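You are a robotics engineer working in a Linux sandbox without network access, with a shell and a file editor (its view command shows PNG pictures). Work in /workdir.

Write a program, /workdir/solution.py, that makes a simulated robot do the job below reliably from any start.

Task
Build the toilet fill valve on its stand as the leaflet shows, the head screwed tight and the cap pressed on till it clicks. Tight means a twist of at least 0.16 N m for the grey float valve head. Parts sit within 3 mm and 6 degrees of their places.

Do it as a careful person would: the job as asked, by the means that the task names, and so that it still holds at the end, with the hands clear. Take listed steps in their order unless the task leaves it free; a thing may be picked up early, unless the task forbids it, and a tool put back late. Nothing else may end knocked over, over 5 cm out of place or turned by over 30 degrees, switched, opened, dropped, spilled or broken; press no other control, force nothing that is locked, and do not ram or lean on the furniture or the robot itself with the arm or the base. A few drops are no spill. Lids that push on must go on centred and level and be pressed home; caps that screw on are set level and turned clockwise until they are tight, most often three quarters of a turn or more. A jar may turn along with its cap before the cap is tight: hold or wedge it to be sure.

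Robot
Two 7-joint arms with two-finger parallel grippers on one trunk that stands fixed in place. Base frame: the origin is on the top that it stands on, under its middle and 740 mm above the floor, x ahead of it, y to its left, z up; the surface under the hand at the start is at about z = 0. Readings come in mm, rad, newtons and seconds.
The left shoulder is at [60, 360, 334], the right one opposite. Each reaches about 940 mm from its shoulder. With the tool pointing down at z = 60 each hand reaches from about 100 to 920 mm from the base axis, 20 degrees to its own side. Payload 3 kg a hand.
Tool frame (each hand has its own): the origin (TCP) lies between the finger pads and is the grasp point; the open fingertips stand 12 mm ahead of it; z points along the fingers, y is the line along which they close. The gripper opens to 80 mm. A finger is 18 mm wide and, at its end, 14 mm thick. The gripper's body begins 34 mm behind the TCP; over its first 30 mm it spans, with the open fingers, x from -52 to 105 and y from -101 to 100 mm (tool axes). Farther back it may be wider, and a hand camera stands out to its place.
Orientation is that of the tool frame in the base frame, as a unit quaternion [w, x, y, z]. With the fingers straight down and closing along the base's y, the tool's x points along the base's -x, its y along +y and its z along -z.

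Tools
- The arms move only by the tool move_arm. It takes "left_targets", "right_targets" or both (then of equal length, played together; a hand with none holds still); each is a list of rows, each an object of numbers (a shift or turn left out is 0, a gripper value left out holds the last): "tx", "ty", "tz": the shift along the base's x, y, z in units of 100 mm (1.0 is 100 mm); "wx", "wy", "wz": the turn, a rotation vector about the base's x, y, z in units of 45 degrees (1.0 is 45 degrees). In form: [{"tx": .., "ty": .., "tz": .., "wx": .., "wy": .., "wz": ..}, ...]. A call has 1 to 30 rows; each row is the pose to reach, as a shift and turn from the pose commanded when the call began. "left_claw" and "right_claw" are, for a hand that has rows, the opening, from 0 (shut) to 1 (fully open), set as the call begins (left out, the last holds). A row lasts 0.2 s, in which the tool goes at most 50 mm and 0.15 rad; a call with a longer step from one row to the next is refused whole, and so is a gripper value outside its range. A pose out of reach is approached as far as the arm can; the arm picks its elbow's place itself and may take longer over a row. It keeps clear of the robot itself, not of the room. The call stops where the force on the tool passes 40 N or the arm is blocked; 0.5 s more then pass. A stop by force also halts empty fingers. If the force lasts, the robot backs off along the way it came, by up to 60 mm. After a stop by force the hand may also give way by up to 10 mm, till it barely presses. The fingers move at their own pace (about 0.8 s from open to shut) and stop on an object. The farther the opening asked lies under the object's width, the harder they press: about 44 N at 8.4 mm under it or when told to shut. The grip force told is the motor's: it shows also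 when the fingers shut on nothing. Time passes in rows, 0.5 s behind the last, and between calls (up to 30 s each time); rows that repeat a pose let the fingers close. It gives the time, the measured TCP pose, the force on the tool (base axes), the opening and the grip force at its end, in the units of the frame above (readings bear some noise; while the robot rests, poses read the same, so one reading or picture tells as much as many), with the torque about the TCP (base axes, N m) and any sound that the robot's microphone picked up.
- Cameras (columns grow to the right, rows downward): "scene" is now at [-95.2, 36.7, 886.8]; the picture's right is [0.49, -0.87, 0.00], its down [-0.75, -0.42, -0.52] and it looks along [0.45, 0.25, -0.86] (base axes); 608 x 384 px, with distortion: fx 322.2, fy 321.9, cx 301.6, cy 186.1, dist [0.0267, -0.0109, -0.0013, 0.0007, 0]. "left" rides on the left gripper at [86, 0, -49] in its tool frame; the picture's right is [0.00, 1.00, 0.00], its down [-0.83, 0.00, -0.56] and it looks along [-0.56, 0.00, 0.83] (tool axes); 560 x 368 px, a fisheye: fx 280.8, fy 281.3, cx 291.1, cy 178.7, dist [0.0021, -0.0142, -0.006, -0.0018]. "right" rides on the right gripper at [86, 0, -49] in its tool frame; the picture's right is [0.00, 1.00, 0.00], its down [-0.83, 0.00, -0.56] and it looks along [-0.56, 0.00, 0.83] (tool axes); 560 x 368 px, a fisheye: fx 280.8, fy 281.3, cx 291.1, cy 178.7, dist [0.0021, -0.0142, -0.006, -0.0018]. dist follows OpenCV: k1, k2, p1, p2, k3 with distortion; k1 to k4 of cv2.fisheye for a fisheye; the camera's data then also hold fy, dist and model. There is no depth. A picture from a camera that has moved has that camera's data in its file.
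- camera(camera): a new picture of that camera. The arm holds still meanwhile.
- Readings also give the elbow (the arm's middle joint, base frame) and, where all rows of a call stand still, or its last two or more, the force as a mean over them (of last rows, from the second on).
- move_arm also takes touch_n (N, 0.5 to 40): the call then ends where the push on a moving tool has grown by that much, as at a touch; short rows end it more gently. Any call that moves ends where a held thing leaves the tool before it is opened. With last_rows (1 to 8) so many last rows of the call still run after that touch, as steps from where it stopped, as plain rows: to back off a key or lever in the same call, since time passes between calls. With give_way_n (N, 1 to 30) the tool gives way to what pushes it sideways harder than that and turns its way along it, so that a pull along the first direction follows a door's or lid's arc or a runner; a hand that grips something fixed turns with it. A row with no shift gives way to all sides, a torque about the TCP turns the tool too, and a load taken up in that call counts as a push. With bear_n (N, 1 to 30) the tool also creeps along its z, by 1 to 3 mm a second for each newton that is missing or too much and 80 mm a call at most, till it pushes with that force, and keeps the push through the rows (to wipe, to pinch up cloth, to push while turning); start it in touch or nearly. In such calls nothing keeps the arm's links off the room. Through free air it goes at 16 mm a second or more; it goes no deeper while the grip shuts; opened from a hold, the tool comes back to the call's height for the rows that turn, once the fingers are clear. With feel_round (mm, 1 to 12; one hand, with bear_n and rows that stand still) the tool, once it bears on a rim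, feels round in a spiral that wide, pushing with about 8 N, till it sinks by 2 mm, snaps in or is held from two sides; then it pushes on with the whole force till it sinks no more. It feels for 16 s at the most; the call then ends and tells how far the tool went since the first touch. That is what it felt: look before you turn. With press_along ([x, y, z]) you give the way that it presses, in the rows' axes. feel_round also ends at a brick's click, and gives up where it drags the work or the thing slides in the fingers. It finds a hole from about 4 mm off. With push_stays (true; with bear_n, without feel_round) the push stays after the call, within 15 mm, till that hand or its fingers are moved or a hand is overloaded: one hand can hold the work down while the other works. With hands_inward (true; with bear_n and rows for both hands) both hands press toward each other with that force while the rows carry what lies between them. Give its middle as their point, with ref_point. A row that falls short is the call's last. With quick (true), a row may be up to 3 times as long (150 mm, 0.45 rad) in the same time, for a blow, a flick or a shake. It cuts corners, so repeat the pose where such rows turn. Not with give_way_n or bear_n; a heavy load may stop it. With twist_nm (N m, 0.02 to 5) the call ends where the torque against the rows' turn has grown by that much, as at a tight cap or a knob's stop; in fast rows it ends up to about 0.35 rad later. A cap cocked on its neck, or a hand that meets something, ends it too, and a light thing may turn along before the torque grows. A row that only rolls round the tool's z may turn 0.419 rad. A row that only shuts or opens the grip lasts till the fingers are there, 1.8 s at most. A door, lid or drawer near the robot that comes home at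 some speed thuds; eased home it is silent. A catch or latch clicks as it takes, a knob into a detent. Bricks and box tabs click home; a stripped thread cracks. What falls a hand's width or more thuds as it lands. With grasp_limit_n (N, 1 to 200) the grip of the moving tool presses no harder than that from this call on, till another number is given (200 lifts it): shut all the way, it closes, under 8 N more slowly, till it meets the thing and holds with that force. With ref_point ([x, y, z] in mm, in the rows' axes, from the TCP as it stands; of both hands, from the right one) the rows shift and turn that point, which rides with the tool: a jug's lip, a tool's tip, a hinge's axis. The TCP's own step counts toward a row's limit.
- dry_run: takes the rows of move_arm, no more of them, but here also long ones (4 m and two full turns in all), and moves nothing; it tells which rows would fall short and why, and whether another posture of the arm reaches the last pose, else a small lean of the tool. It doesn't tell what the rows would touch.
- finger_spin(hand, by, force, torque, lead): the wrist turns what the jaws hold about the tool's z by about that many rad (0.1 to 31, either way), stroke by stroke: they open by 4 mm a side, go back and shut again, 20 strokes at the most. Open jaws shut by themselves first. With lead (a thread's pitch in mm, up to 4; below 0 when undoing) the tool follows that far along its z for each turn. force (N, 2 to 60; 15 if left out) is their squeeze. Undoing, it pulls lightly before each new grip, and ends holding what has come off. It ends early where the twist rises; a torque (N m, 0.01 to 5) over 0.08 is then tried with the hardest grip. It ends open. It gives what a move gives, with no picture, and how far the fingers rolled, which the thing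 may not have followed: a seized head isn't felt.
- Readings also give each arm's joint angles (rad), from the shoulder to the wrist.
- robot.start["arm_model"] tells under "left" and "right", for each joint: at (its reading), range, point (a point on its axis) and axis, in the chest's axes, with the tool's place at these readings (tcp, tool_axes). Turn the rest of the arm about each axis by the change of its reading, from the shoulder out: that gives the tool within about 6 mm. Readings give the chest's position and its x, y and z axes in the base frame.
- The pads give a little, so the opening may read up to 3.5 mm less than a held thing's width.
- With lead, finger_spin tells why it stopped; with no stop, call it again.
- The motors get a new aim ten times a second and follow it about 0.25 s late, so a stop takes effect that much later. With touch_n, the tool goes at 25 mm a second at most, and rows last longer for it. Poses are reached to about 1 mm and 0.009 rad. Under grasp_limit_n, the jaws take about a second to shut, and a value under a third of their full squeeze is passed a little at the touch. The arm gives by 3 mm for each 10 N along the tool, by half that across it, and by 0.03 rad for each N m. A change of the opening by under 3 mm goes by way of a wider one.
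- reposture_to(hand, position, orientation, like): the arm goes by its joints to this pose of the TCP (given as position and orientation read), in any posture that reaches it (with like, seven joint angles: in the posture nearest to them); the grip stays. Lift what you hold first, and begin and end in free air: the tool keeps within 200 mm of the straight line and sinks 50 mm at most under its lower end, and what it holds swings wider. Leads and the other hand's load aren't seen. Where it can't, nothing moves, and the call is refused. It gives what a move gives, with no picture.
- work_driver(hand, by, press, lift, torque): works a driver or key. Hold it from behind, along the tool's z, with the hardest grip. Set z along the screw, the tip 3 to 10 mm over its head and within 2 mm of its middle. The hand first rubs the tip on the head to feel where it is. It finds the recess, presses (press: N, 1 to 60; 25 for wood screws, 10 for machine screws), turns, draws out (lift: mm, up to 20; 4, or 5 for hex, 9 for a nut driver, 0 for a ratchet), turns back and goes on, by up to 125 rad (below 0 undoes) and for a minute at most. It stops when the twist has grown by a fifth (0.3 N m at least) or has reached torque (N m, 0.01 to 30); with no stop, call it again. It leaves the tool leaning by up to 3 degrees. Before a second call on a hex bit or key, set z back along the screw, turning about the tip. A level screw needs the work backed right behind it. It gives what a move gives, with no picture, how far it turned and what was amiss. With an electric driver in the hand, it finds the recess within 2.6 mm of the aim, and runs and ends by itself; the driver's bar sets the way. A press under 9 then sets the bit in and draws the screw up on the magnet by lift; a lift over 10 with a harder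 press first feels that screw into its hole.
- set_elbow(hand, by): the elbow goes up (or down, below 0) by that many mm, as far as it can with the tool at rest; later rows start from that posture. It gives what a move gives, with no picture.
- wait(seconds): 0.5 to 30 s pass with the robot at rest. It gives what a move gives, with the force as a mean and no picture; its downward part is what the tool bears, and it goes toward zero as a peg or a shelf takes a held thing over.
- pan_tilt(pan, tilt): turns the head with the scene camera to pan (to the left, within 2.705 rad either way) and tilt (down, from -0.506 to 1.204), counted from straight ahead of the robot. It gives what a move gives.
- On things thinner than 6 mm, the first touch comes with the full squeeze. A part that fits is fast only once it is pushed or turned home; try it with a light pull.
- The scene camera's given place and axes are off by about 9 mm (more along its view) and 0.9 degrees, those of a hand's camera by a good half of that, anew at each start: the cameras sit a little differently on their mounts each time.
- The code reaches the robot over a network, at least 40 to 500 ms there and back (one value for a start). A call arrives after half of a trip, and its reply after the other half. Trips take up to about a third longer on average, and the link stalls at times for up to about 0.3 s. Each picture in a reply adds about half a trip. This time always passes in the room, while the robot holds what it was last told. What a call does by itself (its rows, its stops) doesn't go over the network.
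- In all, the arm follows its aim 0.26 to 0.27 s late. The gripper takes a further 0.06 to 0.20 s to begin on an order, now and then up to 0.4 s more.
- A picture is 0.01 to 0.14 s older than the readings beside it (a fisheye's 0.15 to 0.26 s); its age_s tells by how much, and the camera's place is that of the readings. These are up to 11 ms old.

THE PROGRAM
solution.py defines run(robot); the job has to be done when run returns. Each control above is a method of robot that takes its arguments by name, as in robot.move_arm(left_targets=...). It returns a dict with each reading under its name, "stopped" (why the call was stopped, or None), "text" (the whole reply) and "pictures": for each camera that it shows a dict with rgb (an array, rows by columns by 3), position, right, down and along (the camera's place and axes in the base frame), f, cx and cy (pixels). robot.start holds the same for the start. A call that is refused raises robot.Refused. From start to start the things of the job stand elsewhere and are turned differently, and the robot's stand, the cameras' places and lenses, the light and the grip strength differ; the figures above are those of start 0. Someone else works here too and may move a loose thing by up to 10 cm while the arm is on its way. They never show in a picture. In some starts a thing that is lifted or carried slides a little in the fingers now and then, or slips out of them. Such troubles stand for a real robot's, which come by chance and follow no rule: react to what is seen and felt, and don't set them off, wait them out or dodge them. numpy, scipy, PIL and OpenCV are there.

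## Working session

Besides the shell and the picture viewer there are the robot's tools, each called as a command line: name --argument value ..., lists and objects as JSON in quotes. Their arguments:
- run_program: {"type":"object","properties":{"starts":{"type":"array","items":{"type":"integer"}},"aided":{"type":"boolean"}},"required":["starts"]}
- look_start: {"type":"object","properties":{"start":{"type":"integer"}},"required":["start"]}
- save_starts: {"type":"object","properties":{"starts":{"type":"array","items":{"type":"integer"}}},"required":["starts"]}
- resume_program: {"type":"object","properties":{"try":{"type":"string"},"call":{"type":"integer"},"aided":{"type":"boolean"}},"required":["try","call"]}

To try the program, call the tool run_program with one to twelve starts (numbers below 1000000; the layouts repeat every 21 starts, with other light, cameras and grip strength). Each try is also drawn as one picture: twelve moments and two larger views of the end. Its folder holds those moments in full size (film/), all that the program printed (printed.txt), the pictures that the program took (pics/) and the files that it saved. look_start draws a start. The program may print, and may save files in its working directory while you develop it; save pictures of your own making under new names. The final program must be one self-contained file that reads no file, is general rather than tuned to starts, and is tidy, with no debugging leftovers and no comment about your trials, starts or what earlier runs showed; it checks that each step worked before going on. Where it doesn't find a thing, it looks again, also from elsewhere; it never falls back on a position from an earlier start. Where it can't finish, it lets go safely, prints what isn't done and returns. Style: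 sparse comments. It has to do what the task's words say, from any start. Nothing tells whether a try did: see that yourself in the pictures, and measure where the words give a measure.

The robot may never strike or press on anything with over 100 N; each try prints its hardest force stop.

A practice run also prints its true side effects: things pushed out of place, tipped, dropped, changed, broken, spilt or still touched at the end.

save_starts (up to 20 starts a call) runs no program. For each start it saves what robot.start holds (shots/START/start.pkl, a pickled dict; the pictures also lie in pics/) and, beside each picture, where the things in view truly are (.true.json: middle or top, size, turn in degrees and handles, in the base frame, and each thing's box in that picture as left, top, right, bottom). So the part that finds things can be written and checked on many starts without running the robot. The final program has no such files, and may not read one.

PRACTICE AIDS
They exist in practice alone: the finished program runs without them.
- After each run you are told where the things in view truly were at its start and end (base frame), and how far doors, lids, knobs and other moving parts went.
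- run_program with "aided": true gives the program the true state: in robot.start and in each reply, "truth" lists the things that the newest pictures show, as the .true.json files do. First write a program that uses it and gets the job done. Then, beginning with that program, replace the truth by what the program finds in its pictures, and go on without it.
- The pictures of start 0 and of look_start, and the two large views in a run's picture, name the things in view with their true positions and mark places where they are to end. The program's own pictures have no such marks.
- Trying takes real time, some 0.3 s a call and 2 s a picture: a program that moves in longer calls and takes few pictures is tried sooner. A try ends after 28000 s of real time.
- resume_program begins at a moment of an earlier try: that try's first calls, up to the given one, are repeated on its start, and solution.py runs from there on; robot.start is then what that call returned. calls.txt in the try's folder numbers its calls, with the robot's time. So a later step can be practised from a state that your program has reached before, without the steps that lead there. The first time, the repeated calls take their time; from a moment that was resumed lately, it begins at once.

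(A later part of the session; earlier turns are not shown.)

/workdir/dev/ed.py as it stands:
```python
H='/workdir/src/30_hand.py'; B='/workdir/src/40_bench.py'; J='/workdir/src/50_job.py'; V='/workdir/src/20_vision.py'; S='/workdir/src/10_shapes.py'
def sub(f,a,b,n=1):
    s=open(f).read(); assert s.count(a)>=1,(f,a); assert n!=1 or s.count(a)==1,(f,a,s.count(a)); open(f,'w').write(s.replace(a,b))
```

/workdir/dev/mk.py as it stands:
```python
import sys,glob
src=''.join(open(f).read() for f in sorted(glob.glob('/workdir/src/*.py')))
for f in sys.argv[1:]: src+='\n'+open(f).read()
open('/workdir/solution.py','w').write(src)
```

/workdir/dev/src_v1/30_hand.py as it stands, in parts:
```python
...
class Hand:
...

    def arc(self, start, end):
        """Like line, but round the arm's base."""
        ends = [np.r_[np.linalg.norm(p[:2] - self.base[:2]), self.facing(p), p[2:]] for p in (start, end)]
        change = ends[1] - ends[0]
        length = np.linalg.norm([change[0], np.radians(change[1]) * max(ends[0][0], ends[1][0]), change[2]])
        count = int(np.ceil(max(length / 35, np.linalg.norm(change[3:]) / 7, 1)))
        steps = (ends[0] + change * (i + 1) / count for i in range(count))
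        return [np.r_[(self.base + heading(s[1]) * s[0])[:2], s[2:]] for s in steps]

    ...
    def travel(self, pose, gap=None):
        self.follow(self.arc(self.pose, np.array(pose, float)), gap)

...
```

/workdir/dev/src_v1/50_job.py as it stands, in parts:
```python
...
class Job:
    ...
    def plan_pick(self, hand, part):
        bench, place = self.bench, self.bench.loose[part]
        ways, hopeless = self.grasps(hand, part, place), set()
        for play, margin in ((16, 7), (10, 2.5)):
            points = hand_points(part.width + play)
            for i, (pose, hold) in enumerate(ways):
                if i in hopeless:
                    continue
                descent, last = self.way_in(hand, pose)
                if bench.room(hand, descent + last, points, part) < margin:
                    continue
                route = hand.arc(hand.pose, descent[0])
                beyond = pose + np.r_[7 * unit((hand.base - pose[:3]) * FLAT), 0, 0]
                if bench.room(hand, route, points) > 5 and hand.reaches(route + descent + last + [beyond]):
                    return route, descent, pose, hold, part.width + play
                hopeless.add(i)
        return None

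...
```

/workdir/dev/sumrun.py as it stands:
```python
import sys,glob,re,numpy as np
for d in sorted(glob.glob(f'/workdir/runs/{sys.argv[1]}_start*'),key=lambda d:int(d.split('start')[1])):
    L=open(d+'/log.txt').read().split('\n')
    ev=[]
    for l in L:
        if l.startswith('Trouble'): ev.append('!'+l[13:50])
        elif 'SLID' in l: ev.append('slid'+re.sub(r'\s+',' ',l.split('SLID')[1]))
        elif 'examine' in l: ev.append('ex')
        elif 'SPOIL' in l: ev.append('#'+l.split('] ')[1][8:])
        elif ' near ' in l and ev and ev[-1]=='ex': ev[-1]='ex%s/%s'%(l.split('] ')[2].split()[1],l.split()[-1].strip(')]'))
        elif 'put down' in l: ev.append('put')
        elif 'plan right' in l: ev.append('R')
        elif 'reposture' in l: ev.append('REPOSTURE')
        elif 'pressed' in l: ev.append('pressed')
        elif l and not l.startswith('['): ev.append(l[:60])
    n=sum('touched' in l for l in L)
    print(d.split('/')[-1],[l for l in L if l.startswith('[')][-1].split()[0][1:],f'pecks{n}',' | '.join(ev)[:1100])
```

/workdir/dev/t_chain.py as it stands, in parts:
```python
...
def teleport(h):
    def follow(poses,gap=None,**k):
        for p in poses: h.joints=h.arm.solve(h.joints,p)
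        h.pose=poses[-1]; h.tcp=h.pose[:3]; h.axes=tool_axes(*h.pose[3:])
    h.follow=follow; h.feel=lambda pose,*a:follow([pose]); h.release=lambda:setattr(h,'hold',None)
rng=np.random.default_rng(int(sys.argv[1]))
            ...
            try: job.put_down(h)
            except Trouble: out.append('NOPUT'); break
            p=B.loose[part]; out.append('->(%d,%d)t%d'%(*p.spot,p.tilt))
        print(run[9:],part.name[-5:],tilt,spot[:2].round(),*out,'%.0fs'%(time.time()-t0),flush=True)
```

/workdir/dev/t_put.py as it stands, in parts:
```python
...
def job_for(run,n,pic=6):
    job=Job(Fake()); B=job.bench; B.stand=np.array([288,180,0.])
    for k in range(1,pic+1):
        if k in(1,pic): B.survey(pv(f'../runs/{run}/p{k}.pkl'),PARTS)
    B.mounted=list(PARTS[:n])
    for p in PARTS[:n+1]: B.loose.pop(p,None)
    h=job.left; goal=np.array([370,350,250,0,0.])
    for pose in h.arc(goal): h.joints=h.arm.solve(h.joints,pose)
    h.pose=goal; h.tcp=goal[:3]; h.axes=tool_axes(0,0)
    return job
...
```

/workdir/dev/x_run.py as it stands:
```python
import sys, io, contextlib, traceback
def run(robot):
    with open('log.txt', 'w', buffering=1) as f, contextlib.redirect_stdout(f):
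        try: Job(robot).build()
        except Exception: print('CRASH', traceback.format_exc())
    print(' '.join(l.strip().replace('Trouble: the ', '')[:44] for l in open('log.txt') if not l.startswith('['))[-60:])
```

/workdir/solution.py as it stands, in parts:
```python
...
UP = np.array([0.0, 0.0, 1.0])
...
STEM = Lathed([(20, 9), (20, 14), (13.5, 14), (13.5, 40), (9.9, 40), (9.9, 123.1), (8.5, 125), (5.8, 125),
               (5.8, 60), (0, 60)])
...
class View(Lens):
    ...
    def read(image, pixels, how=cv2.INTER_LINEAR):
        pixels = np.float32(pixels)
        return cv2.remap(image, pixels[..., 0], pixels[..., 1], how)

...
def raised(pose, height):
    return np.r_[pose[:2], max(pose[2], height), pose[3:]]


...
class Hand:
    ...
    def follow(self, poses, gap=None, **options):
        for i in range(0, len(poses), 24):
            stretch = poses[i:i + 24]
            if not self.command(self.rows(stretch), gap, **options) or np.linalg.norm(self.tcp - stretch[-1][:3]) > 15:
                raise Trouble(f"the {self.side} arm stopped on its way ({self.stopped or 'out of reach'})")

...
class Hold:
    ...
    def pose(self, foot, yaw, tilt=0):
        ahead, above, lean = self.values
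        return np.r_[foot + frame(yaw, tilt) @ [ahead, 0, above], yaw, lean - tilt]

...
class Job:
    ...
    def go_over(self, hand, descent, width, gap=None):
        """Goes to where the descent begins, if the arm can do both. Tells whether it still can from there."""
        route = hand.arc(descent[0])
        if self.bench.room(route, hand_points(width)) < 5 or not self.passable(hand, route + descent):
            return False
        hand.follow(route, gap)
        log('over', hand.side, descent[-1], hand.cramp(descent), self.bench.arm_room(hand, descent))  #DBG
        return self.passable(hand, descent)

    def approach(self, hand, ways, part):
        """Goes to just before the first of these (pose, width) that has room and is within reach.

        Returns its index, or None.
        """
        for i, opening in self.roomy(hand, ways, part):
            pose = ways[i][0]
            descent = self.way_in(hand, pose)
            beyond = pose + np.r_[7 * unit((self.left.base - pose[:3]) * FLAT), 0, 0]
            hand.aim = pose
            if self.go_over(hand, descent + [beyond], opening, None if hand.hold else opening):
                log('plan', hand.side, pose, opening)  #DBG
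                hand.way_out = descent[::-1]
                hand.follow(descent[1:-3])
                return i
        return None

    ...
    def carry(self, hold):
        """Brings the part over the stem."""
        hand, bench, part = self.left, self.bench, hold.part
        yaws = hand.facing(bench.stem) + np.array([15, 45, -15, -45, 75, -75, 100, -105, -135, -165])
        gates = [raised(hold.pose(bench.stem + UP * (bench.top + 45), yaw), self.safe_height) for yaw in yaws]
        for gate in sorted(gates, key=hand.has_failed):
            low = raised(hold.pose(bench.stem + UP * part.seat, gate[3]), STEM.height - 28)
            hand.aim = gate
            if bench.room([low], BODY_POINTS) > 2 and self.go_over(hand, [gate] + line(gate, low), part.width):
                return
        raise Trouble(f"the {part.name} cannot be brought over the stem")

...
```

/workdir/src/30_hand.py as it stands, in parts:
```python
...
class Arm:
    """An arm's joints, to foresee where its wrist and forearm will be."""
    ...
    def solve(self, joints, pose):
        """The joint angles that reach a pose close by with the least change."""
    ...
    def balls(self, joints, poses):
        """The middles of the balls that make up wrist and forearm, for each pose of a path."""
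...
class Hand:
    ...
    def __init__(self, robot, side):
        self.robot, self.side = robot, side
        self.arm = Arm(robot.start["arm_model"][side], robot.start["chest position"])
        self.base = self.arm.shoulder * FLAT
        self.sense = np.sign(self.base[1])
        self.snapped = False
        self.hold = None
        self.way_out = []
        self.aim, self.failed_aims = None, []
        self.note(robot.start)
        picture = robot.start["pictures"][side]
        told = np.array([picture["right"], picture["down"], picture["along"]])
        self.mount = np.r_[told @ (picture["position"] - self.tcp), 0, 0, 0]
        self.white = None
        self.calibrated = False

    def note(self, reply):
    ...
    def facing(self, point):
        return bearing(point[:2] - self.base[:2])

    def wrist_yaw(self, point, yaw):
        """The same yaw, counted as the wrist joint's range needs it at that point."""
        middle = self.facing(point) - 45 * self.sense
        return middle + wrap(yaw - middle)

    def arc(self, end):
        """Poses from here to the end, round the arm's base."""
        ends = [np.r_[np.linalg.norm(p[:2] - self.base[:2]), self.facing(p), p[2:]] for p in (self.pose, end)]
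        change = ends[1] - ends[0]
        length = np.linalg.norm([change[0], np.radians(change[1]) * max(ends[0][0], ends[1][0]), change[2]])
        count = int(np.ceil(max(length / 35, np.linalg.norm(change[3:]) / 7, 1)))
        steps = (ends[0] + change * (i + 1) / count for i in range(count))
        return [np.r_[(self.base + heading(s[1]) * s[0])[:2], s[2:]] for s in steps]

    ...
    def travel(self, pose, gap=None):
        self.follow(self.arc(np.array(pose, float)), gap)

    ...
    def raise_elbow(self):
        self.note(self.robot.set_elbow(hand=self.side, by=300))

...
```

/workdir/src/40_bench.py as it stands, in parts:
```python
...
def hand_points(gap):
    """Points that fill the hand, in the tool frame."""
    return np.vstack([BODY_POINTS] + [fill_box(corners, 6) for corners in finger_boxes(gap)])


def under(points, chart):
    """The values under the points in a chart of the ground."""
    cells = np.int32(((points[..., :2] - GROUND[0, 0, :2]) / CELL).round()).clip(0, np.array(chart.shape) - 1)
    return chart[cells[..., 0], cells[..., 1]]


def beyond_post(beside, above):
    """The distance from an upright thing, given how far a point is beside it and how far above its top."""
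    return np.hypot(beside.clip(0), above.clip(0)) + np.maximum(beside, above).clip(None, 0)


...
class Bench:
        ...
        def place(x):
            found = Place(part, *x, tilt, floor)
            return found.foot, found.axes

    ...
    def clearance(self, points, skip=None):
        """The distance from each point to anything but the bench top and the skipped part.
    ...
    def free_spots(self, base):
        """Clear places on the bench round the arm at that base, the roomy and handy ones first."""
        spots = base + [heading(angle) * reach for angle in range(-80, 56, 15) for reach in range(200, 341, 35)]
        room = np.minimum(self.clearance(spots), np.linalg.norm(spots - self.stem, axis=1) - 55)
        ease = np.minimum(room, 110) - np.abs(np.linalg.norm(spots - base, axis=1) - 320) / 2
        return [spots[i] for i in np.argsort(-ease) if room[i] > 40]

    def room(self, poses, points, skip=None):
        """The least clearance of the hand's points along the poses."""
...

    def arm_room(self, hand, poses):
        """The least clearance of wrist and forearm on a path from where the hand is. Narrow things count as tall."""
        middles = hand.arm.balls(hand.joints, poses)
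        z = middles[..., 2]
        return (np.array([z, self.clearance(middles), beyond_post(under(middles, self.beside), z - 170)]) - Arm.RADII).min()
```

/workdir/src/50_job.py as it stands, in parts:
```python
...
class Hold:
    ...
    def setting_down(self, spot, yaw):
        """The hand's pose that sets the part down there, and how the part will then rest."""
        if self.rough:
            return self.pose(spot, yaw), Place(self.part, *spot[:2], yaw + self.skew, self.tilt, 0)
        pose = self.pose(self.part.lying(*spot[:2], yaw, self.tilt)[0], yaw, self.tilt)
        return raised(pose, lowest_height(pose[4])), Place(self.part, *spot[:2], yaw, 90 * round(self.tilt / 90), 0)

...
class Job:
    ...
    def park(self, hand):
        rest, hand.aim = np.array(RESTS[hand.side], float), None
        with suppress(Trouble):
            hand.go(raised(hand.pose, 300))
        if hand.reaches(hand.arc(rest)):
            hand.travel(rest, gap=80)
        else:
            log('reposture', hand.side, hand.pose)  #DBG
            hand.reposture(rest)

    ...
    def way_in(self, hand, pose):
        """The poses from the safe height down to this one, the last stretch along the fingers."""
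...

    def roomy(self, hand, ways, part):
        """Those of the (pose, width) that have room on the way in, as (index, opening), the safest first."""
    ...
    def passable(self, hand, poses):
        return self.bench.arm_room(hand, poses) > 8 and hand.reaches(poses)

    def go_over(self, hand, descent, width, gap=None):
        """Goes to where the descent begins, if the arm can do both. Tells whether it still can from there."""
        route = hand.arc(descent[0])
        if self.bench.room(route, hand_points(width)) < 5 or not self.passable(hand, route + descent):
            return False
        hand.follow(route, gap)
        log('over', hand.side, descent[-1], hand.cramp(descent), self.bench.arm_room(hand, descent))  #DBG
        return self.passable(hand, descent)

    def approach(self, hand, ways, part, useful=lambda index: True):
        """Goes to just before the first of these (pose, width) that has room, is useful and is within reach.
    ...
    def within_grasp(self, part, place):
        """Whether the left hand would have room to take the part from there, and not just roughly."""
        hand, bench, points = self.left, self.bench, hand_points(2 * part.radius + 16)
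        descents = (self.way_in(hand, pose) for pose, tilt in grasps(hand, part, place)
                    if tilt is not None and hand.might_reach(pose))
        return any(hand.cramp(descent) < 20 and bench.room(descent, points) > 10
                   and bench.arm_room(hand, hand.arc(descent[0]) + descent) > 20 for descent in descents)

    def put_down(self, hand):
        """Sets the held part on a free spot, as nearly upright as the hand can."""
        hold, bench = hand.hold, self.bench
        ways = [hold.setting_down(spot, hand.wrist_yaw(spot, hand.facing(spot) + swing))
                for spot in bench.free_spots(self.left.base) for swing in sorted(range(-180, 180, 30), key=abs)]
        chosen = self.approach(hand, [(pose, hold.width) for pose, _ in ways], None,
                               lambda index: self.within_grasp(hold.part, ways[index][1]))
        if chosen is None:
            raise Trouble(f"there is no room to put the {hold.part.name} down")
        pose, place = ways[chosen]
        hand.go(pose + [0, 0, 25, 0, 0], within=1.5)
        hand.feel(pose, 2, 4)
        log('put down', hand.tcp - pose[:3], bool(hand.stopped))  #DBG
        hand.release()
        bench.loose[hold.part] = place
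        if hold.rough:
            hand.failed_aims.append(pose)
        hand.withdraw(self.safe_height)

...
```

```bash
cd /workdir/dev; python3 - <<'E'
from ed import *
sub(H,'''    def arc(self, end):
        """Poses from here to the end, round the arm's base."""
        ends = [np.r_[np.linalg.norm(p[:2] - self.base[:2]), self.facing(p), p[2:]] for p in (self.pose, end)]
''','''    def arc(self, start, end):
        """Poses after start, up to end, round the arm's base."""
        ends = [np.r_[np.linalg.norm(p[:2] - self.base[:2]), self.facing(p), p[2:]] for p in (start, end)]
''')
sub(H,"self.arc(np.array(pose, float))","self.arc(self.pose, np.array(pose, float))")
sub(H,'''        self.note(robot.start)
''','''        self.note(robot.start)
        self.home = self.pose
''')
sub(B,'''    def arm_room(self, hand, poses):
        """The least clearance of wrist and forearm on a path from where the hand is. Narrow things count as tall."""
        middles = hand.arm.balls(hand.joints, poses)
''','''    def arm_room(self, arm, joints, poses):
        """The least clearance of wrist and forearm on a path from these joint angles. Narrow things count as tall."""
        middles = arm.balls(joints, poses)
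''')
sub(B,'''        return (np.array([z, self.clearance(middles), beyond_post(under(middles, self.beside), z - 170)]) - Arm.RADII).min()
''','''        gaps = np.array([z, self.clearance(middles), beyond_post(under(middles, self.beside), z - 170)])
        return (gaps - arm.RADII).min()
''')
sub(J,"hand.arc(rest)","hand.arc(hand.pose, rest)")
sub(J,"route = hand.arc(descent[0])","route = hand.arc(hand.pose, descent[0])")
sub(J,"self.bench.arm_room(hand, poses) > 8","self.bench.arm_room(hand.arm, hand.joints, poses) > 8")
sub(J,"self.bench.arm_room(hand, descent))","self.bench.arm_room(hand.arm, hand.joints, descent))")
sub(J,'''                   and bench.arm_room(hand, hand.arc(descent[0]) + descent) > 20 for descent in descents)''',
'''                   and bench.arm_room(hand.arm, hand.arm.zero, hand.arc(hand.home, descent[0]) + descent) > 16
                   for descent in descents)''')
sub(J,'''        hold, bench = hand.hold, self.bench
        ways = [hold''','''        hold, bench = hand.hold, self.bench
        hand.raise_elbow()
        ways = [hold''')
sub('t_put.py','h.arc(goal)','h.arc(h.pose,goal)')
sub('t_chain.py',"    h.follow=follow;","""    def up():
        for _ in range(60):
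            P,A=h.arm.place(h.joints); Jm=np.c_[np.cross(A[:7],P[7]-P[:7])/1000,A[:7]].T; nv=np.linalg.svd(Jm)[2][-1]
            c=[h.arm.solve(h.joints+s*nv,h.pose) for s in(0.05,-0.05)]; c=[q for q in c if np.linalg.norm(h.arm.place(q)[0][7]-h.tcp)<1]+[h.joints]
            h.joints=max(c,key=lambda q:h.arm.place(q)[0][3,2])
    h.raise_elbow=up
    h.follow=follow;""")
E
(python3 t_chain.py 1 029_start0 029_start1 > /tmp/c0.txt 2>&1 &  python3 t_chain.py 3 029_start13 029_start16 > /tmp/c1.txt 2>&1; wait); cat /tmp/c0.txt /tmp/c1.txt | awk '!/OK [0-9]s|OK 1[0-9]s/'; cat /tmp/c0.txt /tmp/c1.txt | wc -l
```

```text
0  ring 90 [409. 217.] p12 NOPUT 29s
1  ring 90 [330.  91.] r0 ->(203,51)t90 p12 ->(256,394)t0 p-24 OK 20s
1  ring 90 [402. 444.] r0 ->(203,51)t90 p24 ->(256,394)t0 p-24 OK 21s
1 float 180 [287.  83.] r0 ->(203,51)t180 p33 ->(203,51)t-90 p24 ->(194,552)t0 p-16 OK 23s
1 float 180 [339. 437.] p33 NOPUT 7s
1  head 67 [216. 193.] NOPICK 1s
1 hragm 122 [229. 303.] NOPICK 0s
13 float 180 [396. 337.] r0 ->(293,555)t180 p33 NOPUT 10s
13 float 180 [370.  93.] r0 ->(293,555)t180 p33 NOPUT 12s
13  head 180 [287. 291.] p33 NOPUT 10s
13 hragm 122 [354. 208.] NOPICK 0s
13 p cap 90 [387. 154.] NOPICK 2s
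16 float 180 [400. 253.] r0 ->(203,51)t180 p33 ->(203,51)t-90 p24 ->(194,552)t0 p-16 OK 22s
16 float 180 [277. 292.] p33 NOPUT 6s
16 hragm 180 [318. 468.] p33 NOPUT 7s
80
```

```bash
cd /workdir/dev; python3 - <<'E'
from ed import *
sub(J,'''        chosen = self.approach(hand, [(pose, hold.width) for pose, _ in ways], None,
                               lambda index: self.within_grasp(hold.part, ways[index][1]))
        if chosen is None:
''','''        poses = [(pose, hold.width) for pose, _ in ways]
        chosen = self.approach(hand, poses, None, lambda index: self.within_grasp(hold.part, ways[index][1]))
        if chosen is None:
            chosen = self.approach(hand, poses, None)
        if chosen is None:
''')
sub('t_chain.py',"except Trouble: out.append('NOPUT'); break","""except Trouble:
                out.append('NOPUT'); hold=h.hold; print(h.pose,h.joints,hold.tilt)
                ws=[hold.setting_down(s,h.wrist_yaw(s,h.facing(s)+sw)) for s in B.free_spots(h.base) for sw in sorted(range(-180,180,30),key=abs)]
                for k,(i,op) in zip(range(4),job.roomy(h,[(p,hold.width) for p,_ in ws],None)):
                    de=job.way_in(h,ws[i][0]); ro=h.arc(h.pose,de[0])
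                    print('   ',ws[i][0],'route room %.0f arm %.0f / %.0f'%(B.room(ro,hand_points(op)),B.arm_room(h.arm,h.joints,ro),B.arm_room(h.arm,h.joints,ro+de)))
                break""")
E
(python3 t_chain.py 1 029_start0 029_start1 > /tmp/c0.txt 2>&1 &  python3 t_chain.py 3 029_start13 029_start16 > /tmp/c1.txt 2>&1; wait); cat /tmp/c0.txt /tmp/c1.txt | awk '!/OK [0-9]s|OK 1[0-9]s/'; cat /tmp/c0.txt /tmp/c1.txt | wc -l
```

```text
[399.5 222.  185.  -27.6  12. ] [-0.8  0.1  1.3  2.4  2.9 -0.5 -2.9] -23.0
    [266.7 533.5  19.6  10.  -55. ] route room 81 arm 22 / -31
    [266.7 533.5  19.6 -50.  -55. ] route room 75 arm 34 / -28
    [239.9 511.   19.6  10.  -55. ] route room 93 arm 31 / -31
    [239.9 511.   19.6 -20.  -55. ] route room 86 arm 33 / -18
0  ring 90 [409. 217.] p12 NOPUT 40s
1  ring 90 [330.  91.] r0 ->(203,51)t90 p12 ->(256,394)t0 p-24 OK 20s
1 float 180 [287.  83.] r0 ->(203,51)t180 p33 ->(203,51)t-90 p24 ->(194,552)t0 p-16 OK 23s
1  head 67 [216. 193.] NOPICK 1s
1 hragm 122 [229. 303.] NOPICK 0s
13 float 180 [370.  93.] r0 ->(293,555)t180 p33 ->(266,533)t-90 r-8 ->(293,555)t-90 p12 ->(293,555)t0 p0 OK 20s
13  head 180 [287. 291.] p33 ->(241,444)t-90 r-24 ->(336,488)t-90 p33 ->(293,555)t0 p0 OK 22s
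13 hragm 122 [354. 208.] NOPICK 0s
13 p cap 90 [387. 154.] NOPICK 2s
16 float 180 [400. 253.] r0 ->(203,51)t180 p33 ->(203,51)t-90 p24 ->(194,552)t0 p-16 OK 21s
85
```

```bash
cd /workdir/dev; python3 - <<'E'
from ed import *
sub(J,'''        hand.follow(route, gap)
''','''        hand.aim = descent[-1]
        hand.follow(route, gap)
''')
sub(J,'''            hand.aim = pose
''','')
sub(J,'''        gates = [raised(hold.pose(bench.stem + UP * (bench.top + 45), yaw), self.safe_height) for yaw in yaws]
        for gate in sorted(gates, key=hand.has_failed):
            low = raised(hold.pose(bench.stem + UP * part.seat, gate[3]), STEM.height - 28)
            hand.aim = gate
''','''        lows = [raised(hold.pose(bench.stem + UP * part.seat, yaw), STEM.height - 28) for yaw in yaws]
        for low in sorted(lows, key=hand.has_failed):
            gate = raised(hold.pose(bench.stem + UP * (bench.top + 45), low[3]), self.safe_height)
''')
E
cd ..; python3 dev/mk.py dev/dbg.py dev/x_spoil.py dev/x_run.py; python3 -c "import ast;ast.parse(open('solution.py').read())"
```

```text
(no output)
```

run_program --starts '[10,13,0,2,16,4]' --aided true

```text
start 10: the program ran to its end; ended at 2242 s after 1508 calls; force stops 0; side effects: none; picture: runs/030_start10/film.png
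truly, at the start (base frame, mm): yellow lock ring middle [226.0, 291.0, 7.0], turned -117.0 degrees; black float middle [389.0, 243.0, 22.0], turned -57.0 degrees; red diaphragm middle [227.0, 366.0, 10.0], turned -58.0 degrees; grey float valve head middle [398.0, 362.0, 19.0], turned -57.0 degrees; teal top cap middle [299.0, 450.0, 14.0], turned -82.0 degrees; fill valve leaflet middle [558.0, 350.0, 133.0], turned -91.0 degrees; mixer lever middle [249.0, -137.0, 128.0], turned -35.0 degrees; chrome dome middle [268.0, -110.0, 100.0], turned -35.0 degrees; mixer leaflet middle [547.0, -240.0, 133.0], turned -90.0 degrees
truly, at the end (base frame, mm): yellow lock ring middle [288.0, 180.0, 47.0], turned -124.0 degrees; black float middle [288.0, 181.0, 76.0], turned 95.0 degrees; grey float valve head middle [288.0, 180.0, 130.0], turned 62.0 degrees; teal top cap middle [288.0, 180.0, 155.0], turned -158.0 degrees; mixer lever middle [249.0, -137.0, 128.0], turned -35.0 degrees; chrome dome middle [268.0, -110.0, 100.0], turned -35.0 degrees; mixer leaflet middle [547.0, -240.0, 133.0], turned -90.0 degrees; new cartridge middle [357.0, -246.0, 33.0], turned -35.0 degrees; scrap tray middle [318.0, -365.0, 13.0], turned -90.0 degrees
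agm is no longer where it was seen. The fill valve is built.

start 13: the program ran to its end; ended at 1068 s after 565 calls; force stops 0; side effects: none; picture: runs/030_start13/film.png
truly, at the start (base frame, mm): yellow lock ring middle [371.0, 252.0, 7.0], turned -87.0 degrees; black float middle [377.0, 336.0, 22.0], turned -93.0 degrees; red diaphragm middle [308.0, 382.0, 10.0], turned -120.0 degrees; grey float valve head middle [380.0, 455.0, 19.0], turned -91.0 degrees; teal top cap middle [231.0, 359.0, 14.0], turned -76.0 degrees; fill valve leaflet middle [541.0, 336.0, 133.0], turned -92.0 degrees; mixer leaflet middle [547.0, -240.0, 133.0], turned -90.0 degrees; mixer lever middle [249.0, -137.0, 128.0], turned -35.0 degrees; chrome dome middle [268.0, -110.0, 100.0], turned -35.0 degrees
truly, at the end (base frame, mm): yellow lock ring middle [288.0, 180.0, 47.0], turned 29.0 degrees; black float middle [288.0, 181.0, 76.0], turned -103.0 degrees; grey float valve head middle [288.0, 180.0, 130.0], turned 33.0 degrees; teal top cap middle [288.0, 180.0, 155.0], turned 81.0 degrees; mixer lever middle [249.0, -137.0, 128.0], turned -35.0 degrees; chrome dome middle [268.0, -110.0, 100.0], turned -35.0 degrees; mixer leaflet middle [547.0, -240.0, 133.0], turned -90.0 degrees; new cartridge middle [357.0, -246.0, 33.0], turned -35.0 degrees; scrap tray middle [318.0, -365.0, 13.0], turned -90.0 degrees
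oat is no longer where it was seen. The fill valve is built.

start 0: the program ran to its end; ended at 1718 s after 905 calls; force stops 0; side effects: none; picture: runs/030_start0/film.png
truly, at the start (base frame, mm): yellow lock ring middle [370.0, 202.0, 7.0], turned -88.0 degrees; black float middle [386.0, 328.0, 22.0], turned -78.0 degrees; red diaphragm middle [232.0, 364.0, 10.0], turned -82.0 degrees; grey float valve head middle [405.0, 415.0, 19.0], turned -89.0 degrees; teal top cap middle [396.0, 496.0, 14.0], turned -81.0 degrees; fill valve leaflet middle [558.0, 307.0, 133.0], turned -89.0 degrees; mixer lever middle [249.0, -137.0, 128.0], turned -35.0 degrees; chrome dome middle [268.0, -110.0, 100.0], turned -35.0 degrees; mixer leaflet middle [547.0, -240.0, 133.0], turned -90.0 degrees
truly, at the end (base frame, mm): yellow lock ring middle [288.0, 180.0, 47.0], turned -85.0 degrees; black float middle [289.0, 180.0, 76.0], turned 47.0 degrees; grey float valve head middle [288.0, 180.0, 130.0], turned 123.0 degrees; teal top cap middle [288.0, 180.0, 155.0], turned -158.0 degrees; mixer lever middle [249.0, -137.0, 128.0], turned -35.0 degrees; chrome dome middle [268.0, -110.0, 100.0], turned -35.0 degrees; mixer leaflet middle [547.0, -240.0, 133.0], turned -90.0 degrees; new cartridge middle [357.0, -246.0, 33.0], turned -35.0 degrees; scrap tray middle [318.0, -365.0, 13.0], turned -90.0 degrees
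there is no room to put the diaphra The fill valve is built.

start 2: the program ran to its end; ended at 2149 s after 1332 calls; force stops 0; side effects: fv cap on the floor; picture: runs/030_start2/film.png
truly, at the start (base frame, mm): yellow lock ring middle [198.0, 171.0, 7.0], turned -50.0 degrees; black float middle [389.0, 333.0, 22.0], turned -84.0 degrees; red diaphragm middle [169.0, 263.0, 10.0], turned -81.0 degrees; grey float valve head middle [399.0, 427.0, 19.0], turned -95.0 degrees; teal top cap middle [336.0, 463.0, 14.0], turned -86.0 degrees; mixer leaflet middle [547.0, -240.0, 133.0], turned -90.0 degrees; fill valve leaflet middle [546.0, 299.0, 133.0], turned -91.0 degrees; mixer lever middle [249.0, -137.0, 128.0], turned -35.0 degrees; chrome dome middle [268.0, -110.0, 100.0], turned -35.0 degrees
truly, at the end (base frame, mm): yellow lock ring middle [288.0, 180.0, 47.0], turned -101.0 degrees; black float middle [288.0, 180.0, 76.0], turned -103.0 degrees; red diaphragm middle [288.0, 180.0, 153.0], turned -97.0 degrees; grey float valve head middle [288.0, 180.0, 130.0], turned -123.0 degrees; mixer lever middle [249.0, -137.0, 128.0], turned -35.0 degrees; chrome dome middle [268.0, -110.0, 100.0], turned -35.0 degrees; mixer leaflet middle [547.0, -240.0, 133.0], turned -90.0 degrees; new cartridge middle [357.0, -246.0, 33.0], turned -35.0 degrees; scrap tray middle [318.0, -365.0, 13.0], turned -90.0 degrees
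ng up: the top cap could not be fitted. Not fitted: top cap.

start 16: the program ran to its end; ended at 1461 s after 869 calls; force stops 2, the hardest at 40 N; side effects: none; picture: runs/030_start16/film.png
truly, at the start (base frame, mm): yellow lock ring middle [201.0, 184.0, 7.0], turned -68.0 degrees; black float middle [377.0, 259.0, 22.0], turned -91.0 degrees; red diaphragm middle [286.0, 434.0, 10.0], turned -88.0 degrees; grey float valve head middle [372.0, 356.0, 19.0], turned -94.0 degrees; teal top cap middle [311.0, 516.0, 14.0], turned -61.0 degrees; fill valve leaflet middle [552.0, 331.0, 133.0], turned -97.0 degrees; mixer leaflet middle [547.0, -240.0, 133.0], turned -90.0 degrees; mixer lever middle [249.0, -137.0, 128.0], turned -35.0 degrees; chrome dome middle [268.0, -110.0, 100.0], turned -35.0 degrees
truly, at the end (base frame, mm): yellow lock ring middle [288.0, 180.0, 47.0], turned -13.0 degrees; black float middle [288.0, 180.0, 76.0], turned -97.0 degrees; grey float valve head middle [288.0, 180.0, 130.0], turned -170.0 degrees; teal top cap middle [288.0, 180.0, 155.0], turned -98.0 degrees; mixer lever middle [249.0, -137.0, 128.0], turned -35.0 degrees; chrome dome middle [268.0, -110.0, 100.0], turned -35.0 degrees; mixer leaflet middle [547.0, -240.0, 133.0], turned -90.0 degrees; new cartridge middle [357.0, -246.0, 33.0], turned -35.0 degrees; scrap tray middle [318.0, -365.0, 13.0], turned -90.0 degrees
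there is no room to put the diaphra The fill valve is built.

start 4: the program ran to its end; ended at 2627 s after 4356 calls; force stops 0; side effects: none; picture: runs/030_start4/film.png
truly, at the start (base frame, mm): yellow lock ring middle [200.0, 282.0, 7.0], turned -81.0 degrees; black float middle [371.0, 252.0, 22.0], turned -82.0 degrees; red diaphragm middle [403.0, 354.0, 10.0], turned -52.0 degrees; grey float valve head middle [396.0, 441.0, 19.0], turned -105.0 degrees; teal top cap middle [276.0, 512.0, 14.0], turned -118.0 degrees; fill valve leaflet middle [559.0, 334.0, 133.0], turned -85.0 degrees; mixer lever middle [249.0, -137.0, 128.0], turned -35.0 degrees; chrome dome middle [268.0, -110.0, 100.0], turned -35.0 degrees; mixer leaflet middle [547.0, -240.0, 133.0], turned -90.0 degrees
truly, at the end (base frame, mm): yellow lock ring middle [152.0, 346.0, 7.0], turned -75.0 degrees; black float middle [371.0, 252.0, 22.0], turned -82.0 degrees; red diaphragm middle [403.0, 354.0, 10.0], turned -52.0 degrees; grey float valve head middle [396.0, 441.0, 19.0], turned -105.0 degrees; teal top cap middle [276.0, 512.0, 14.0], turned -118.0 degrees; mixer lever middle [249.0, -137.0, 128.0], turned -35.0 degrees; chrome dome middle [268.0, -110.0, 100.0], turned -35.0 degrees; mixer leaflet middle [547.0, -240.0, 133.0], turned -90.0 degrees; new cartridge middle [357.0, -246.0, 33.0], turned -35.0 degrees; scrap tray middle [318.0, -365.0, 13.0], turned -90.0 degrees
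d not be fitted Not fitted: lock ring, float, valve head, di
```

```bash
cd /workdir; python3 dev/sumrun.py 030 | cut -c1-900; head -40 runs/030_start4/log.txt | cut -c1-200
```

```text
030_start0 1710s pecks5 # way lock ring | #lock ring 1 | put | ex90/90 | put | #float 2 | ex0/0 | put | #valve head 1 | ex90/90 | put | !valve head is no longer where it was  | !e is no room to put the diaphragm dow | #diaphragm 1 | ex0/0 | put | ex90/90 | put | #top cap 2 | ex180/180 | put | ex90/90 | put | ex180/[ | put | ex90/90 | put | ex180/180 | put | ex90/90 | put | ex0/0 | The fill valve is built.
030_start2 2133s pecks4 !lock ring slipped out of the fingers. | #lock ring 1 | ex90/90 | put | ex0/180 | # way float | #float 2 | # way valve head | #valve head 1 | # way diaphragm | #diaphragm 1 | R | !diaphragm slipped out of the fingers. | ex122/122 | R | R | put | ex122/122 | put | ex0/0 | slid [ 2.46 -1.79 -3.02] | !top cap slipped out of the fingers. | #top cap 2 | ex180/180 | !top cap slipped out of the fingers. | ex180/180 | put | ex90/90 | !top cap slipped out of the fingers. | ex180/180 | put | ex90/90 | put | ex180/180 | !top cap is no longer where it was see | ex180/180 | !top cap slipped out of the fingers. | !top cap was not found. | !top cap was not found. | !top cap was not found. | !top cap was not found. | !top cap was not found. | !top cap was not found. | !top cap was not found. | !top cap was not found. | !top cap was not found. | !top cap was not found. | !top cap 
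030_start4 2614s pecks0 !lock ring is no longer where it was s | #lock ring 1 | !lock ring is out of reach. | !lock ring is out of reach. | !lock ring is out of reach. | !lock ring is out of reach. | !lock ring is out of reach. | !lock ring is out of reach. | !lock ring is out of reach. | !lock ring is out of reach. | !lock ring is out of reach. | !lock ring is out of reach. | !lock ring is out of reach. | !lock ring is out of reach. | !lock ring is out of reach. | !lock ring is out of reach. | !lock ring is out of reach. | !lock ring is out of reach. | !lock ring is out of reach. | !lock ring is out of reach. | !lock ring is out of reach. | !lock ring is out of reach. | !lock ring is out of reach. | !lock ring is out of reach. | !lock ring is out of reach. | !lock ring is out of reach. | Giving up: the lock ring could not be fitted. | Not fitted: lock ring, float, valve head, diaphragm,
030_start10 2235s pecks5 slid [ 0.19 0. -2.85] | !e is no room to put the lock ring dow | #lock ring 1 | ex0/0 | put | ex90/90 | put | #float 2 | ex180/180 | put | ex90/90 | put | ex0/0 | put | #valve head 1 | ex90/90 | put | ex0/0 | !e is no room to put the diaphragm dow | #diaphragm 1 | !diaphragm is no longer where it was s | put | ex122/122 | put | ex122/122 | put | ex122/122 | put | ex122/122 | put | ex122/122 | put | ex122/122 | put | ex122/122 | put | ex122/122 | put | ex122/122 | put | ex122/122 | put | ex122/122 | put | ex0/0 | put | ex90/90 | put | #top cap 2 | ex180/180 | put | ex90/90 | put | ex180/180 | put | ex90/90 | put | ex0/0 | The fill valve is built.
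030_start13 1060s pecks5 # way lock ring | #lock ring 1 | !float is no longer where it was seen. | #float 2 | ex0/0 | put | #valve head 1 | ex90/90 | put | ex0/0 | put | #diaphragm 1 | ex122/122 | put | ex0/0 | put | ex90/90 | put | #top cap 2 | ex0/0 | The fill valve is built.
030_start16 1454s pecks5 put | #lock ring 1 | ex90/90 | put | ex90/90 | put | ex90/90 | put | ex90/180 | !lock ring is no longer where it was s | ex0/180 | # way float | #float 2 | put | #valve head 1 | !left arm stopped on its way (stopped  | !left arm stopped on its way (stopped  | ex90/90 | put | ex67/0 | !valve head is no longer where it was  | ex0/0 | !e is no room to put the diaphragm dow | #diaphragm 1 | ex0/0 | slid [-1.43 1.17 2.34] | put | ex90/90 | put | #top cap 2 | ex180/180 | put | ex90/90 | put | ex0/0 | The fill valve is built.
[28s p5] calibrate left [ 2.65  2.94  0.52  0.29  0.69 -0.5 ] [287.88 179.95   0.02] 0.81
[32s p6] survey ('ring', [200.0, 282.0], 0, 0.58) ('loat', [371.0, 252.0], 0, 0.59) ('ragm', [403.0, 354.0], 0, 0.86) (' cap', [276.0, 511.0], 0, 0.76) ('head', [396.0, 441.0], 0, 0.35)
[38s p6] over left [193.53 285.48  17.41  30.8  -53.  ] 0 41.25
[38s p6] plan left [199.64 282.06  17.41  30.8  -53.  ] 49
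[40s p7] near [201.08 283.12] 0 0 0.0 0.0 [([152.0, 346.0, 7.0], 0)]
Trouble: the lock ring is no longer where it was seen.
[40s p7] recover [229.2 301.4  45.8] [ 380.2 -251.5  380. ]
[56s p7] SPOILED lock ring 1
[60s p8] survey ('ring', [152.0, 346.0], 0, 0.61) ('loat', [371.0, 252.0], 0, 0.61) ('ragm', [403.0, 354.0], 0, 0.85) (' cap', [276.0, 511.0], 0, 0.78) ('head', [395.0, 441.0], 0, 0.4)
[96s p12] calibrate right [ 2.63  2.8   5.01  0.13 -0.35 -0.02] [287.75 179.79   0.24] 0.74
Trouble: the lock ring is out of reach.
[181s p12] recover [345.6 641.1 379.2] [ 380.1 -252.2  380.6]
[195s p13] survey ('ring', [152.0, 346.0], 0, 0.59) ('loat', [371.0, 252.0], 0, 0.56) ('ragm', [403.0, 354.0], 0, 0.87) (' cap', [276.0, 511.0], 0, 0.79) ('head', [395.0, 441.0], 0, 0.43)
Trouble: the lock ring is out of reach.
[307s p13] recover [345.1 639.2 381.4] [ 379.7 -249.9  380.6]
[322s p14] survey ('ring', [152.0, 346.0], 0, 0.62) ('loat', [371.0, 252.0], 0, 0.6) ('ragm', [403.0, 354.0], 0, 0.87) (' cap', [276.0, 511.0], 0, 0.78) ('head', [396.0, 441.0], 0, 0.38)
Trouble: the lock ring is out of reach.
[430s p14] recover [346.3 641.  380.1] [ 379.7 -250.1  381.1]
[447s p15] survey ('loat', [371.0, 252.0], 0, 0.68) ('ragm', [403.0, 354.0], 0, 0.84) (' cap', [276.0, 512.0], 0, 0.86) ('head', [396.0, 441.0], 0, 0.48)
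[454s p16] survey ('ring', [159.0, 350.0], 90, 0.41) ('loat', [371.0, 253.0], 0, 0.75) ('ragm', [403.0, 355.0], 0, 0.84) (' cap', [276.0, 512.0], 0, 0.75) ('head', [395.0, 441.0], 0, 0.65)
Trouble: the lock ring is out of reach.
[503s p16] recover [344.9 639.7 381.8] [ 379.7 -249.9  380.3]
[519s p17] survey ('loat', [371.0, 252.0], 0, 0.65) ('ragm', [403.0, 354.0], 0, 0.84) (' cap', [276.0, 511.0], 0, 0.86) ('head', [396.0, 441.0], 0, 0.41)
[527s p18] survey ('ring', [159.0, 350.0], 90, 0.55) ('loat', [371.0, 253.0], 0, 0.76) ('ragm', [403.0, 355.0], 0, 0.82) (' cap', [276.0, 512.0], 0, 0.68) ('head', [395.0, 442.0], 0, 0.7)
Trouble: the lock ring is out of reach.
[576s p18] recover [343.6 640.8 380.3] [ 379.9 -250.4  380.5]
[592s p19] survey ('ring', [160.0, 341.0], 90, 0.36) ('loat', [371.0, 252.0], 0, 0.71) ('ragm', [403.0, 354.0], 0, 0.84) (' cap', [276.0, 512.0], 0, 0.86) ('head', [396.0, 440.0], 0, 0.41)
Trouble: the lock ring is out of reach.
[645s p19] recover [344.7 642.  381.7] [ 379.1 -249.4  379.7]
[658s p20] survey ('ring', [154.0, 354.0], 90, 0.5) ('loat', [371.0, 253.0], 0, 0.77) ('ragm', [403.0, 355.0], 0, 0.86) (' cap', [276.0, 512.0], 0, 0.71) ('head', [395.0, 441.0], 0, 0.67)
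Trouble: the lock ring is out of reach.
[711s p20] recover [344.8 640.6 378.9] [ 380.3 -250.1  380. ]
[724s p21] survey ('ring', [159.0, 351.0], 90, 0.51) ('loat', [371.0, 253.0], 0, 0.77) ('ragm', [402.0, 355.0], 0, 0.83) (' cap', [276.0, 512.0], 0, 0.73) ('head', [395.0, 441.0], 0, 0.7)
Trouble: the lock ring is out of reach.
[768s p21] recover [345.2 640.  381.4] [ 379.7 -250.2  379.7]
[781s p22] survey ('loat', [371.0, 253.0], 0, 0.78) ('ragm', [403.0, 355.0], 0, 0.8) (' cap', [276.0, 512.0], 0, 0.7) ('head', [395.0, 441.0], 0, 0.64)
[787s p23] survey ('ring', [152.0, 346.0], 0, 0.6) ('loat', [371.0, 252.0], 0, 0.59) ('ragm', [403.0, 354.0], 0, 0.88) (' cap', [276.0, 511.0], 0, 0.78) ('head', [395.0, 441.0], 0, 0.43)
Trouble: the lock ring is out of reach.
[904s p23] recover [344.8 640.7 380.4] [ 380.2 -250.9  380.5]
[919s p24] survey ('ring', [152.0, 346.0], 0, 0.61) ('loat', [371.0, 252.0], 0, 0.6) ('ragm', [403.0, 354.0], 0, 0.88) (' cap', [276.0, 511.0], 0, 0.75) ('head', [395.0, 441.0], 0, 0.42)
```

```bash
cd /workdir; grep -n -B7 -A2 "arm stopped" runs/030_start16/log.txt | cut -c1-260; echo; grep -A45 "SPOILED diaphragm" runs/030_start10/log.txt | grep -v "over left\|survey\|35\.  \| 85\.  " | cut -c1-170; echo; head -12 runs/023_start4/log.txt | cut -c1-200
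```

```text
101-[464s p41] plan left [329.88 348.03  22.99  85.   -55.  ] 59
102-[470s p41] put down [-0.98  0.47  1.71] False
103-[475s p41] SPOILED valve head 1
104-[480s p42] survey ('ragm', [285.0, 433.0], 0, 0.84) (' cap', [311.0, 516.0], 0, 0.71) ('head', [239.0, -99.0], 67, 0.21)
105-[496s p42] over left [236.86 -92.03  85.   -83.62  12.  ] 0 14.71
106-[496s p42] plan left [239.41 -98.55  85.   -83.62  12.  ] 80
107-[498s p42] SOUND heard: pop
108:Trouble: the left arm stopped on its way (stopped in row 4 (left hand): the force on the tool passed its limit at 40 N (the readings are from after the stop); the commanded pose is now the measured one).
109-[498s p42] recover [238.4 -88.9 141.7] [ 380.  -249.3  380.5]
110-[501s p42] SOUND heard: snap
111-[519s p43] survey ('ragm', [286.0, 433.0], 0, 0.81) (' cap', [311.0, 516.0], 0, 0.71) ('head', [239.0, -98.0], 67, 0.16)
112-[533s p43] over left [236.78 -91.88  85.   -53.63  12.  ] 0 25.61
113-[533s p43] plan left [239.33 -98.39  85.   -53.63  12.  ] 80
114-[542s p44] over left [236.78 -91.88  35.    36.37  12.  ] 0 12.5
115-[542s p44] plan left [239.33 -98.39  35.    36.37  12.  ] 80
116:Trouble: the left arm stopped on its way (stopped in row 4 (left hand): the force on the tool passed its limit at 40 N (the readings are from after the stop); the commanded pose is now the measured one).
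117-[544s p44] recover [ 231.3 -106.5  151.9] [ 380.2 -249.5  380.4]
118-[566s p45] survey ('ragm', [286.0, 433.0], 0, 0.81) (' cap', [311.0, 516.0], 0, 0.71) ('head', [324.0, 338.0], 90, 0.13)

[929s p59] SPOILED diaphragm 1
[961s p60] plan left [ 291.79  351.1    17.   -122.22   33.  ] 44.8
[963s p61] near [290.43 349.48] 0 180 0.13 0.0 [([291.0, 351.0, 10.0], 0)]
Trouble: the diaphragm is no longer where it was seen.
[963s p61] recover [304.1 371.3  54.2] [ 379.9 -249.6  379.9]
[1011s p62] plan left [ 292.22  351.16   17.   -152.21   33.  ] 44.8
[1013s p63] near [291.22 351.44] 0 180 0.16 0.0 [([291.0, 351.0, 10.0], 0)]
[1020s p63] grip 27.5 [0.4 0.3 0.3] [-0.62  0.04  0.4 ] -180
[1049s p63] put down [-0.56  0.05  0.1 ] False
[1084s p66] examine 2 (0, 0.19) (122, 0.71) (180, 0.19)
[1084s p66] near [327.82 348.23] 84.27 122 0.71 0.98 [([328.0, 348.0, 10.0], 122)]
[1088s p66] plan left [327.18 341.9   16.62  84.27 -24.  ] 44.8
[1090s p67] near [327.76 347.78] 85.03 122 0.71 1.0 [([328.0, 348.0, 10.0], 122)]
[1097s p67] grip 27.4 [ 0.3 -0.9 -0.5] [-0.53  0.55 -0.32] None
[1105s p67] plan left [363.84 333.52  16.3   55.   -23.87] 44.81
[1112s p67] put down [-0.04 -0.12  0.9 ] False
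[1138s p70] examine 2 (0, 0.22) (122, 0.71) (180, 0.21)
[1138s p70] near [367.68 338.21] 56.41 122 0.71 0.99 [([367.0, 338.0, 10.0], 122)]
[1141s p70] plan left [364.16 332.91  14.    56.41   0.  ] 44.8
[1143s p71] near [367.24 337.87] 58.22 122 0.71 1.0 [([367.0, 338.0, 10.0], 122)]
[1150s p71] grip 27.7 [-0.8 -0.4  0.2] [-1.02 -0.37 -0.4 ] None
[1157s p71] plan left [363.84 333.52  13.6   55.     0.06] 44.86
[1164s p71] put down [ 0.36 -0.92  0.4 ] False

[29s p5] calibrate left [ 2.51  2.42  0.12  0.16  0.7  -0.44] [287.8  179.96  -0.01] 0.8
[34s p6] survey ('lock ring', [200.0, 282.1], 0, 0.65) ('float', [371.2, 251.6], 0, 0.59) ('diaphragm', [403.4, 354.2], 0, 0.88) ('top cap', [276.5, 511.4], 0, 0.77) ('valve head', [395.8, 441.3], 0, 
[34s p6] plan left [371.17 251.63  34.   -19.2    0.  ] 53 16 0
[40s p7] near [370.7  251.82] 0 0.61 0.84 [([371.0, 252.0, 22.0], 0)]
[48s p7] grip 53.2 [ 0.3  0.5 -0.1] [ 0.8  -0.42 -0.2 ] 0
[48s p8] in hand [ 0.76 -0.56 -1.06] 0.49 0.56 53.2 (array([ 0.3,  0.3, -0.1]), 0)
[55s p8] trouble the left arm stopped on its way (out of reach)
[57s p8] SOUND heard: thud
[72s p12] landed float ([331.0, -14.0, 22.0], 180) 137.98
[72s p12] plan left [331.   -14.    30.     7.64 -16.  ] 53.4 16 0
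[81s p13] plan left [ 331.    -14.     30.   -141.65  -16.  ] 53.4 16 0
[91s p14] plan left [ 331.    -14.     30.   -176.82   33.  ] 53.4 16 0
```

```bash
cd /workdir; grep -A150 "SPOILED diaphragm" runs/030_start10/log.txt | grep -v "survey\|35\.  \| 85\.  \|examine\|grip\|put down" | cut -c1-130 | sed -n 8,62p
```

```text
[1011s p62] plan left [ 292.22  351.16   17.   -152.21   33.  ] 44.8
[1013s p63] near [291.22 351.44] 0 180 0.16 0.0 [([291.0, 351.0, 10.0], 0)]
[1084s p66] near [327.82 348.23] 84.27 122 0.71 0.98 [([328.0, 348.0, 10.0], 122)]
[1088s p66] over left [320.2  342.38  16.62  84.27 -24.  ] 5.79 55.0
[1088s p66] plan left [327.18 341.9   16.62  84.27 -24.  ] 44.8
[1090s p67] near [327.76 347.78] 85.03 122 0.71 1.0 [([328.0, 348.0, 10.0], 122)]
[1105s p67] over left [356.87 334.13  16.3   55.   -23.87] 0 66.45
[1105s p67] plan left [363.84 333.52  16.3   55.   -23.87] 44.81
[1138s p70] near [367.68 338.21] 56.41 122 0.71 0.99 [([367.0, 338.0, 10.0], 122)]
[1141s p70] over left [357.19 333.54  14.    56.41   0.  ] 0 34.6
[1141s p70] plan left [364.16 332.91  14.    56.41   0.  ] 44.8
[1143s p71] near [367.24 337.87] 58.22 122 0.71 1.0 [([367.0, 338.0, 10.0], 122)]
[1157s p71] over left [356.87 334.13  13.6   55.     0.06] 0 82.31
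[1157s p71] plan left [363.84 333.52  13.6   55.     0.06] 44.86
[1190s p74] near [369.64 338.  ] 61.69 122 0.67 0.95 [([370.0, 338.0, 10.0], 122)]
[1196s p74] over left [ 359.65  333.03   14.   -118.31    0.  ] 0 59.5
[1196s p74] plan left [ 366.62  332.4    14.   -118.31    0.  ] 44.8
[1199s p75] near [369.64 338.02] 61.72 122 0.58 0.9 [([370.0, 338.0, 10.0], 122)]
[1213s p75] over left [ 356.87  334.13   14.2  -125.     -0.02] 0 79.98
[1213s p75] plan left [ 363.84  333.52   14.2  -125.     -0.02] 44.93
[1248s p78] near [365.9  340.83] 47.42 122 0.75 1.0 [([366.0, 341.0, 10.0], 122)]
[1251s p78] over left [354.62 336.7   15.14  47.42  -8.  ] 0 59.32
[1251s p78] plan left [361.6  336.15  15.14  47.42  -8.  ] 44.8
[1254s p79] near [365.71 340.75] 46.9 122 0.69 1.0 [([366.0, 341.0, 10.0], 122)]
[1268s p79] over left [356.87 334.13  14.7   55.    -7.76] 0 40.2
[1268s p79] plan left [363.84 333.52  14.7   55.    -7.76] 44.8
[1312s p82] near [366.98 340.1 ] 56.16 122 0.63 0.99 [([367.0, 340.0, 10.0], 122)]
[1316s p82] over left [356.46 335.4   16.02  56.16 -16.  ] 0 56.81
[1316s p82] plan left [363.43 334.82  16.02  56.16 -16.  ] 44.8
[1319s p83] near [365.9  340.14] 55.73 122 0.72 1.0 [([367.0, 340.0, 10.0], 122)]
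[1331s p83] over left [356.87 334.13  16.8   55.   -15.77] 0 69.29
[1331s p83] plan left [363.84 333.52  16.8   55.   -15.77] 44.86
[1363s p86] near [367.89 340.34] 53.99 122 0.71 1.0 [([368.0, 340.0, 10.0], 122)]
[1370s p86] over left [ 357.18  335.77   15.61 -126.01   12.  ] 0 58.17
[1370s p86] plan left [ 364.15  335.2    15.61 -126.01   12.  ] 44.8
[1372s p87] near [368.25 340.44] 53.94 122 0.7 0.98 [([368.0, 340.0, 10.0], 122)]
[1386s p87] over left [ 356.87  334.13   15.6  -125.     12.07] 0 53.55
[1386s p87] plan left [ 363.84  333.52   15.6  -125.     12.07] 44.8
[1420s p90] near [367.22 340.11] 54.47 122 0.72 0.99 [([367.0, 340.0, 10.0], 122)]
[1428s p90] over left [ 356.55  335.51   15.14 -125.53   -8.  ] 14.61 13.59
[1428s p90] plan left [ 363.53  334.94   15.14 -125.53   -8.  ] 44.8
[1431s p91] near [367.33 340.91] 54.94 122 0.63 0.92 [([367.0, 340.0, 10.0], 122)]
[1445s p91] over left [ 356.87  334.13   15.3  -125.     -8.1 ] 13.9 73.8
[1445s p91] plan left [ 363.84  333.52   15.3  -125.     -8.1 ] 44.92
[1491s p94] near [367.52 334.83] 62.64 122 0.68 0.99 [([368.0, 335.0, 10.0], 122)]
[1500s p94] over left [ 357.63  329.89   16.02 -117.36  -16.  ] 13.22 49.16
[1500s p94] plan left [ 364.6   329.18   16.02 -117.36  -16.  ] 44.8
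[1503s p95] near [367.64 335.04] 62.48 122 0.66 0.9 [([368.0, 335.0, 10.0], 122)]
[1516s p95] over left [ 356.87  334.13   15.   -125.    -15.99] 24.41 53.09
[1516s p95] plan left [ 363.84  333.52   15.   -125.    -15.99] 44.88
[1564s p98] near [366.68 341.55] 48.67 122 0.69 0.99 [([367.0, 341.0, 10.0], 122)]
[1568s p98] over left [355.5  337.32  16.95  48.67 -32.  ] 0 49.72
[1568s p98] plan left [362.48 336.78  16.95  48.67 -32.  ] 44.8
[1571s p99] near [366.71 341.55] 49.1 122 0.76 1.0 [([367.0, 341.0, 10.0], 122)]
[1584s p99] over left [356.87 334.13  17.3   55.   -31.85] 0 54.53
```

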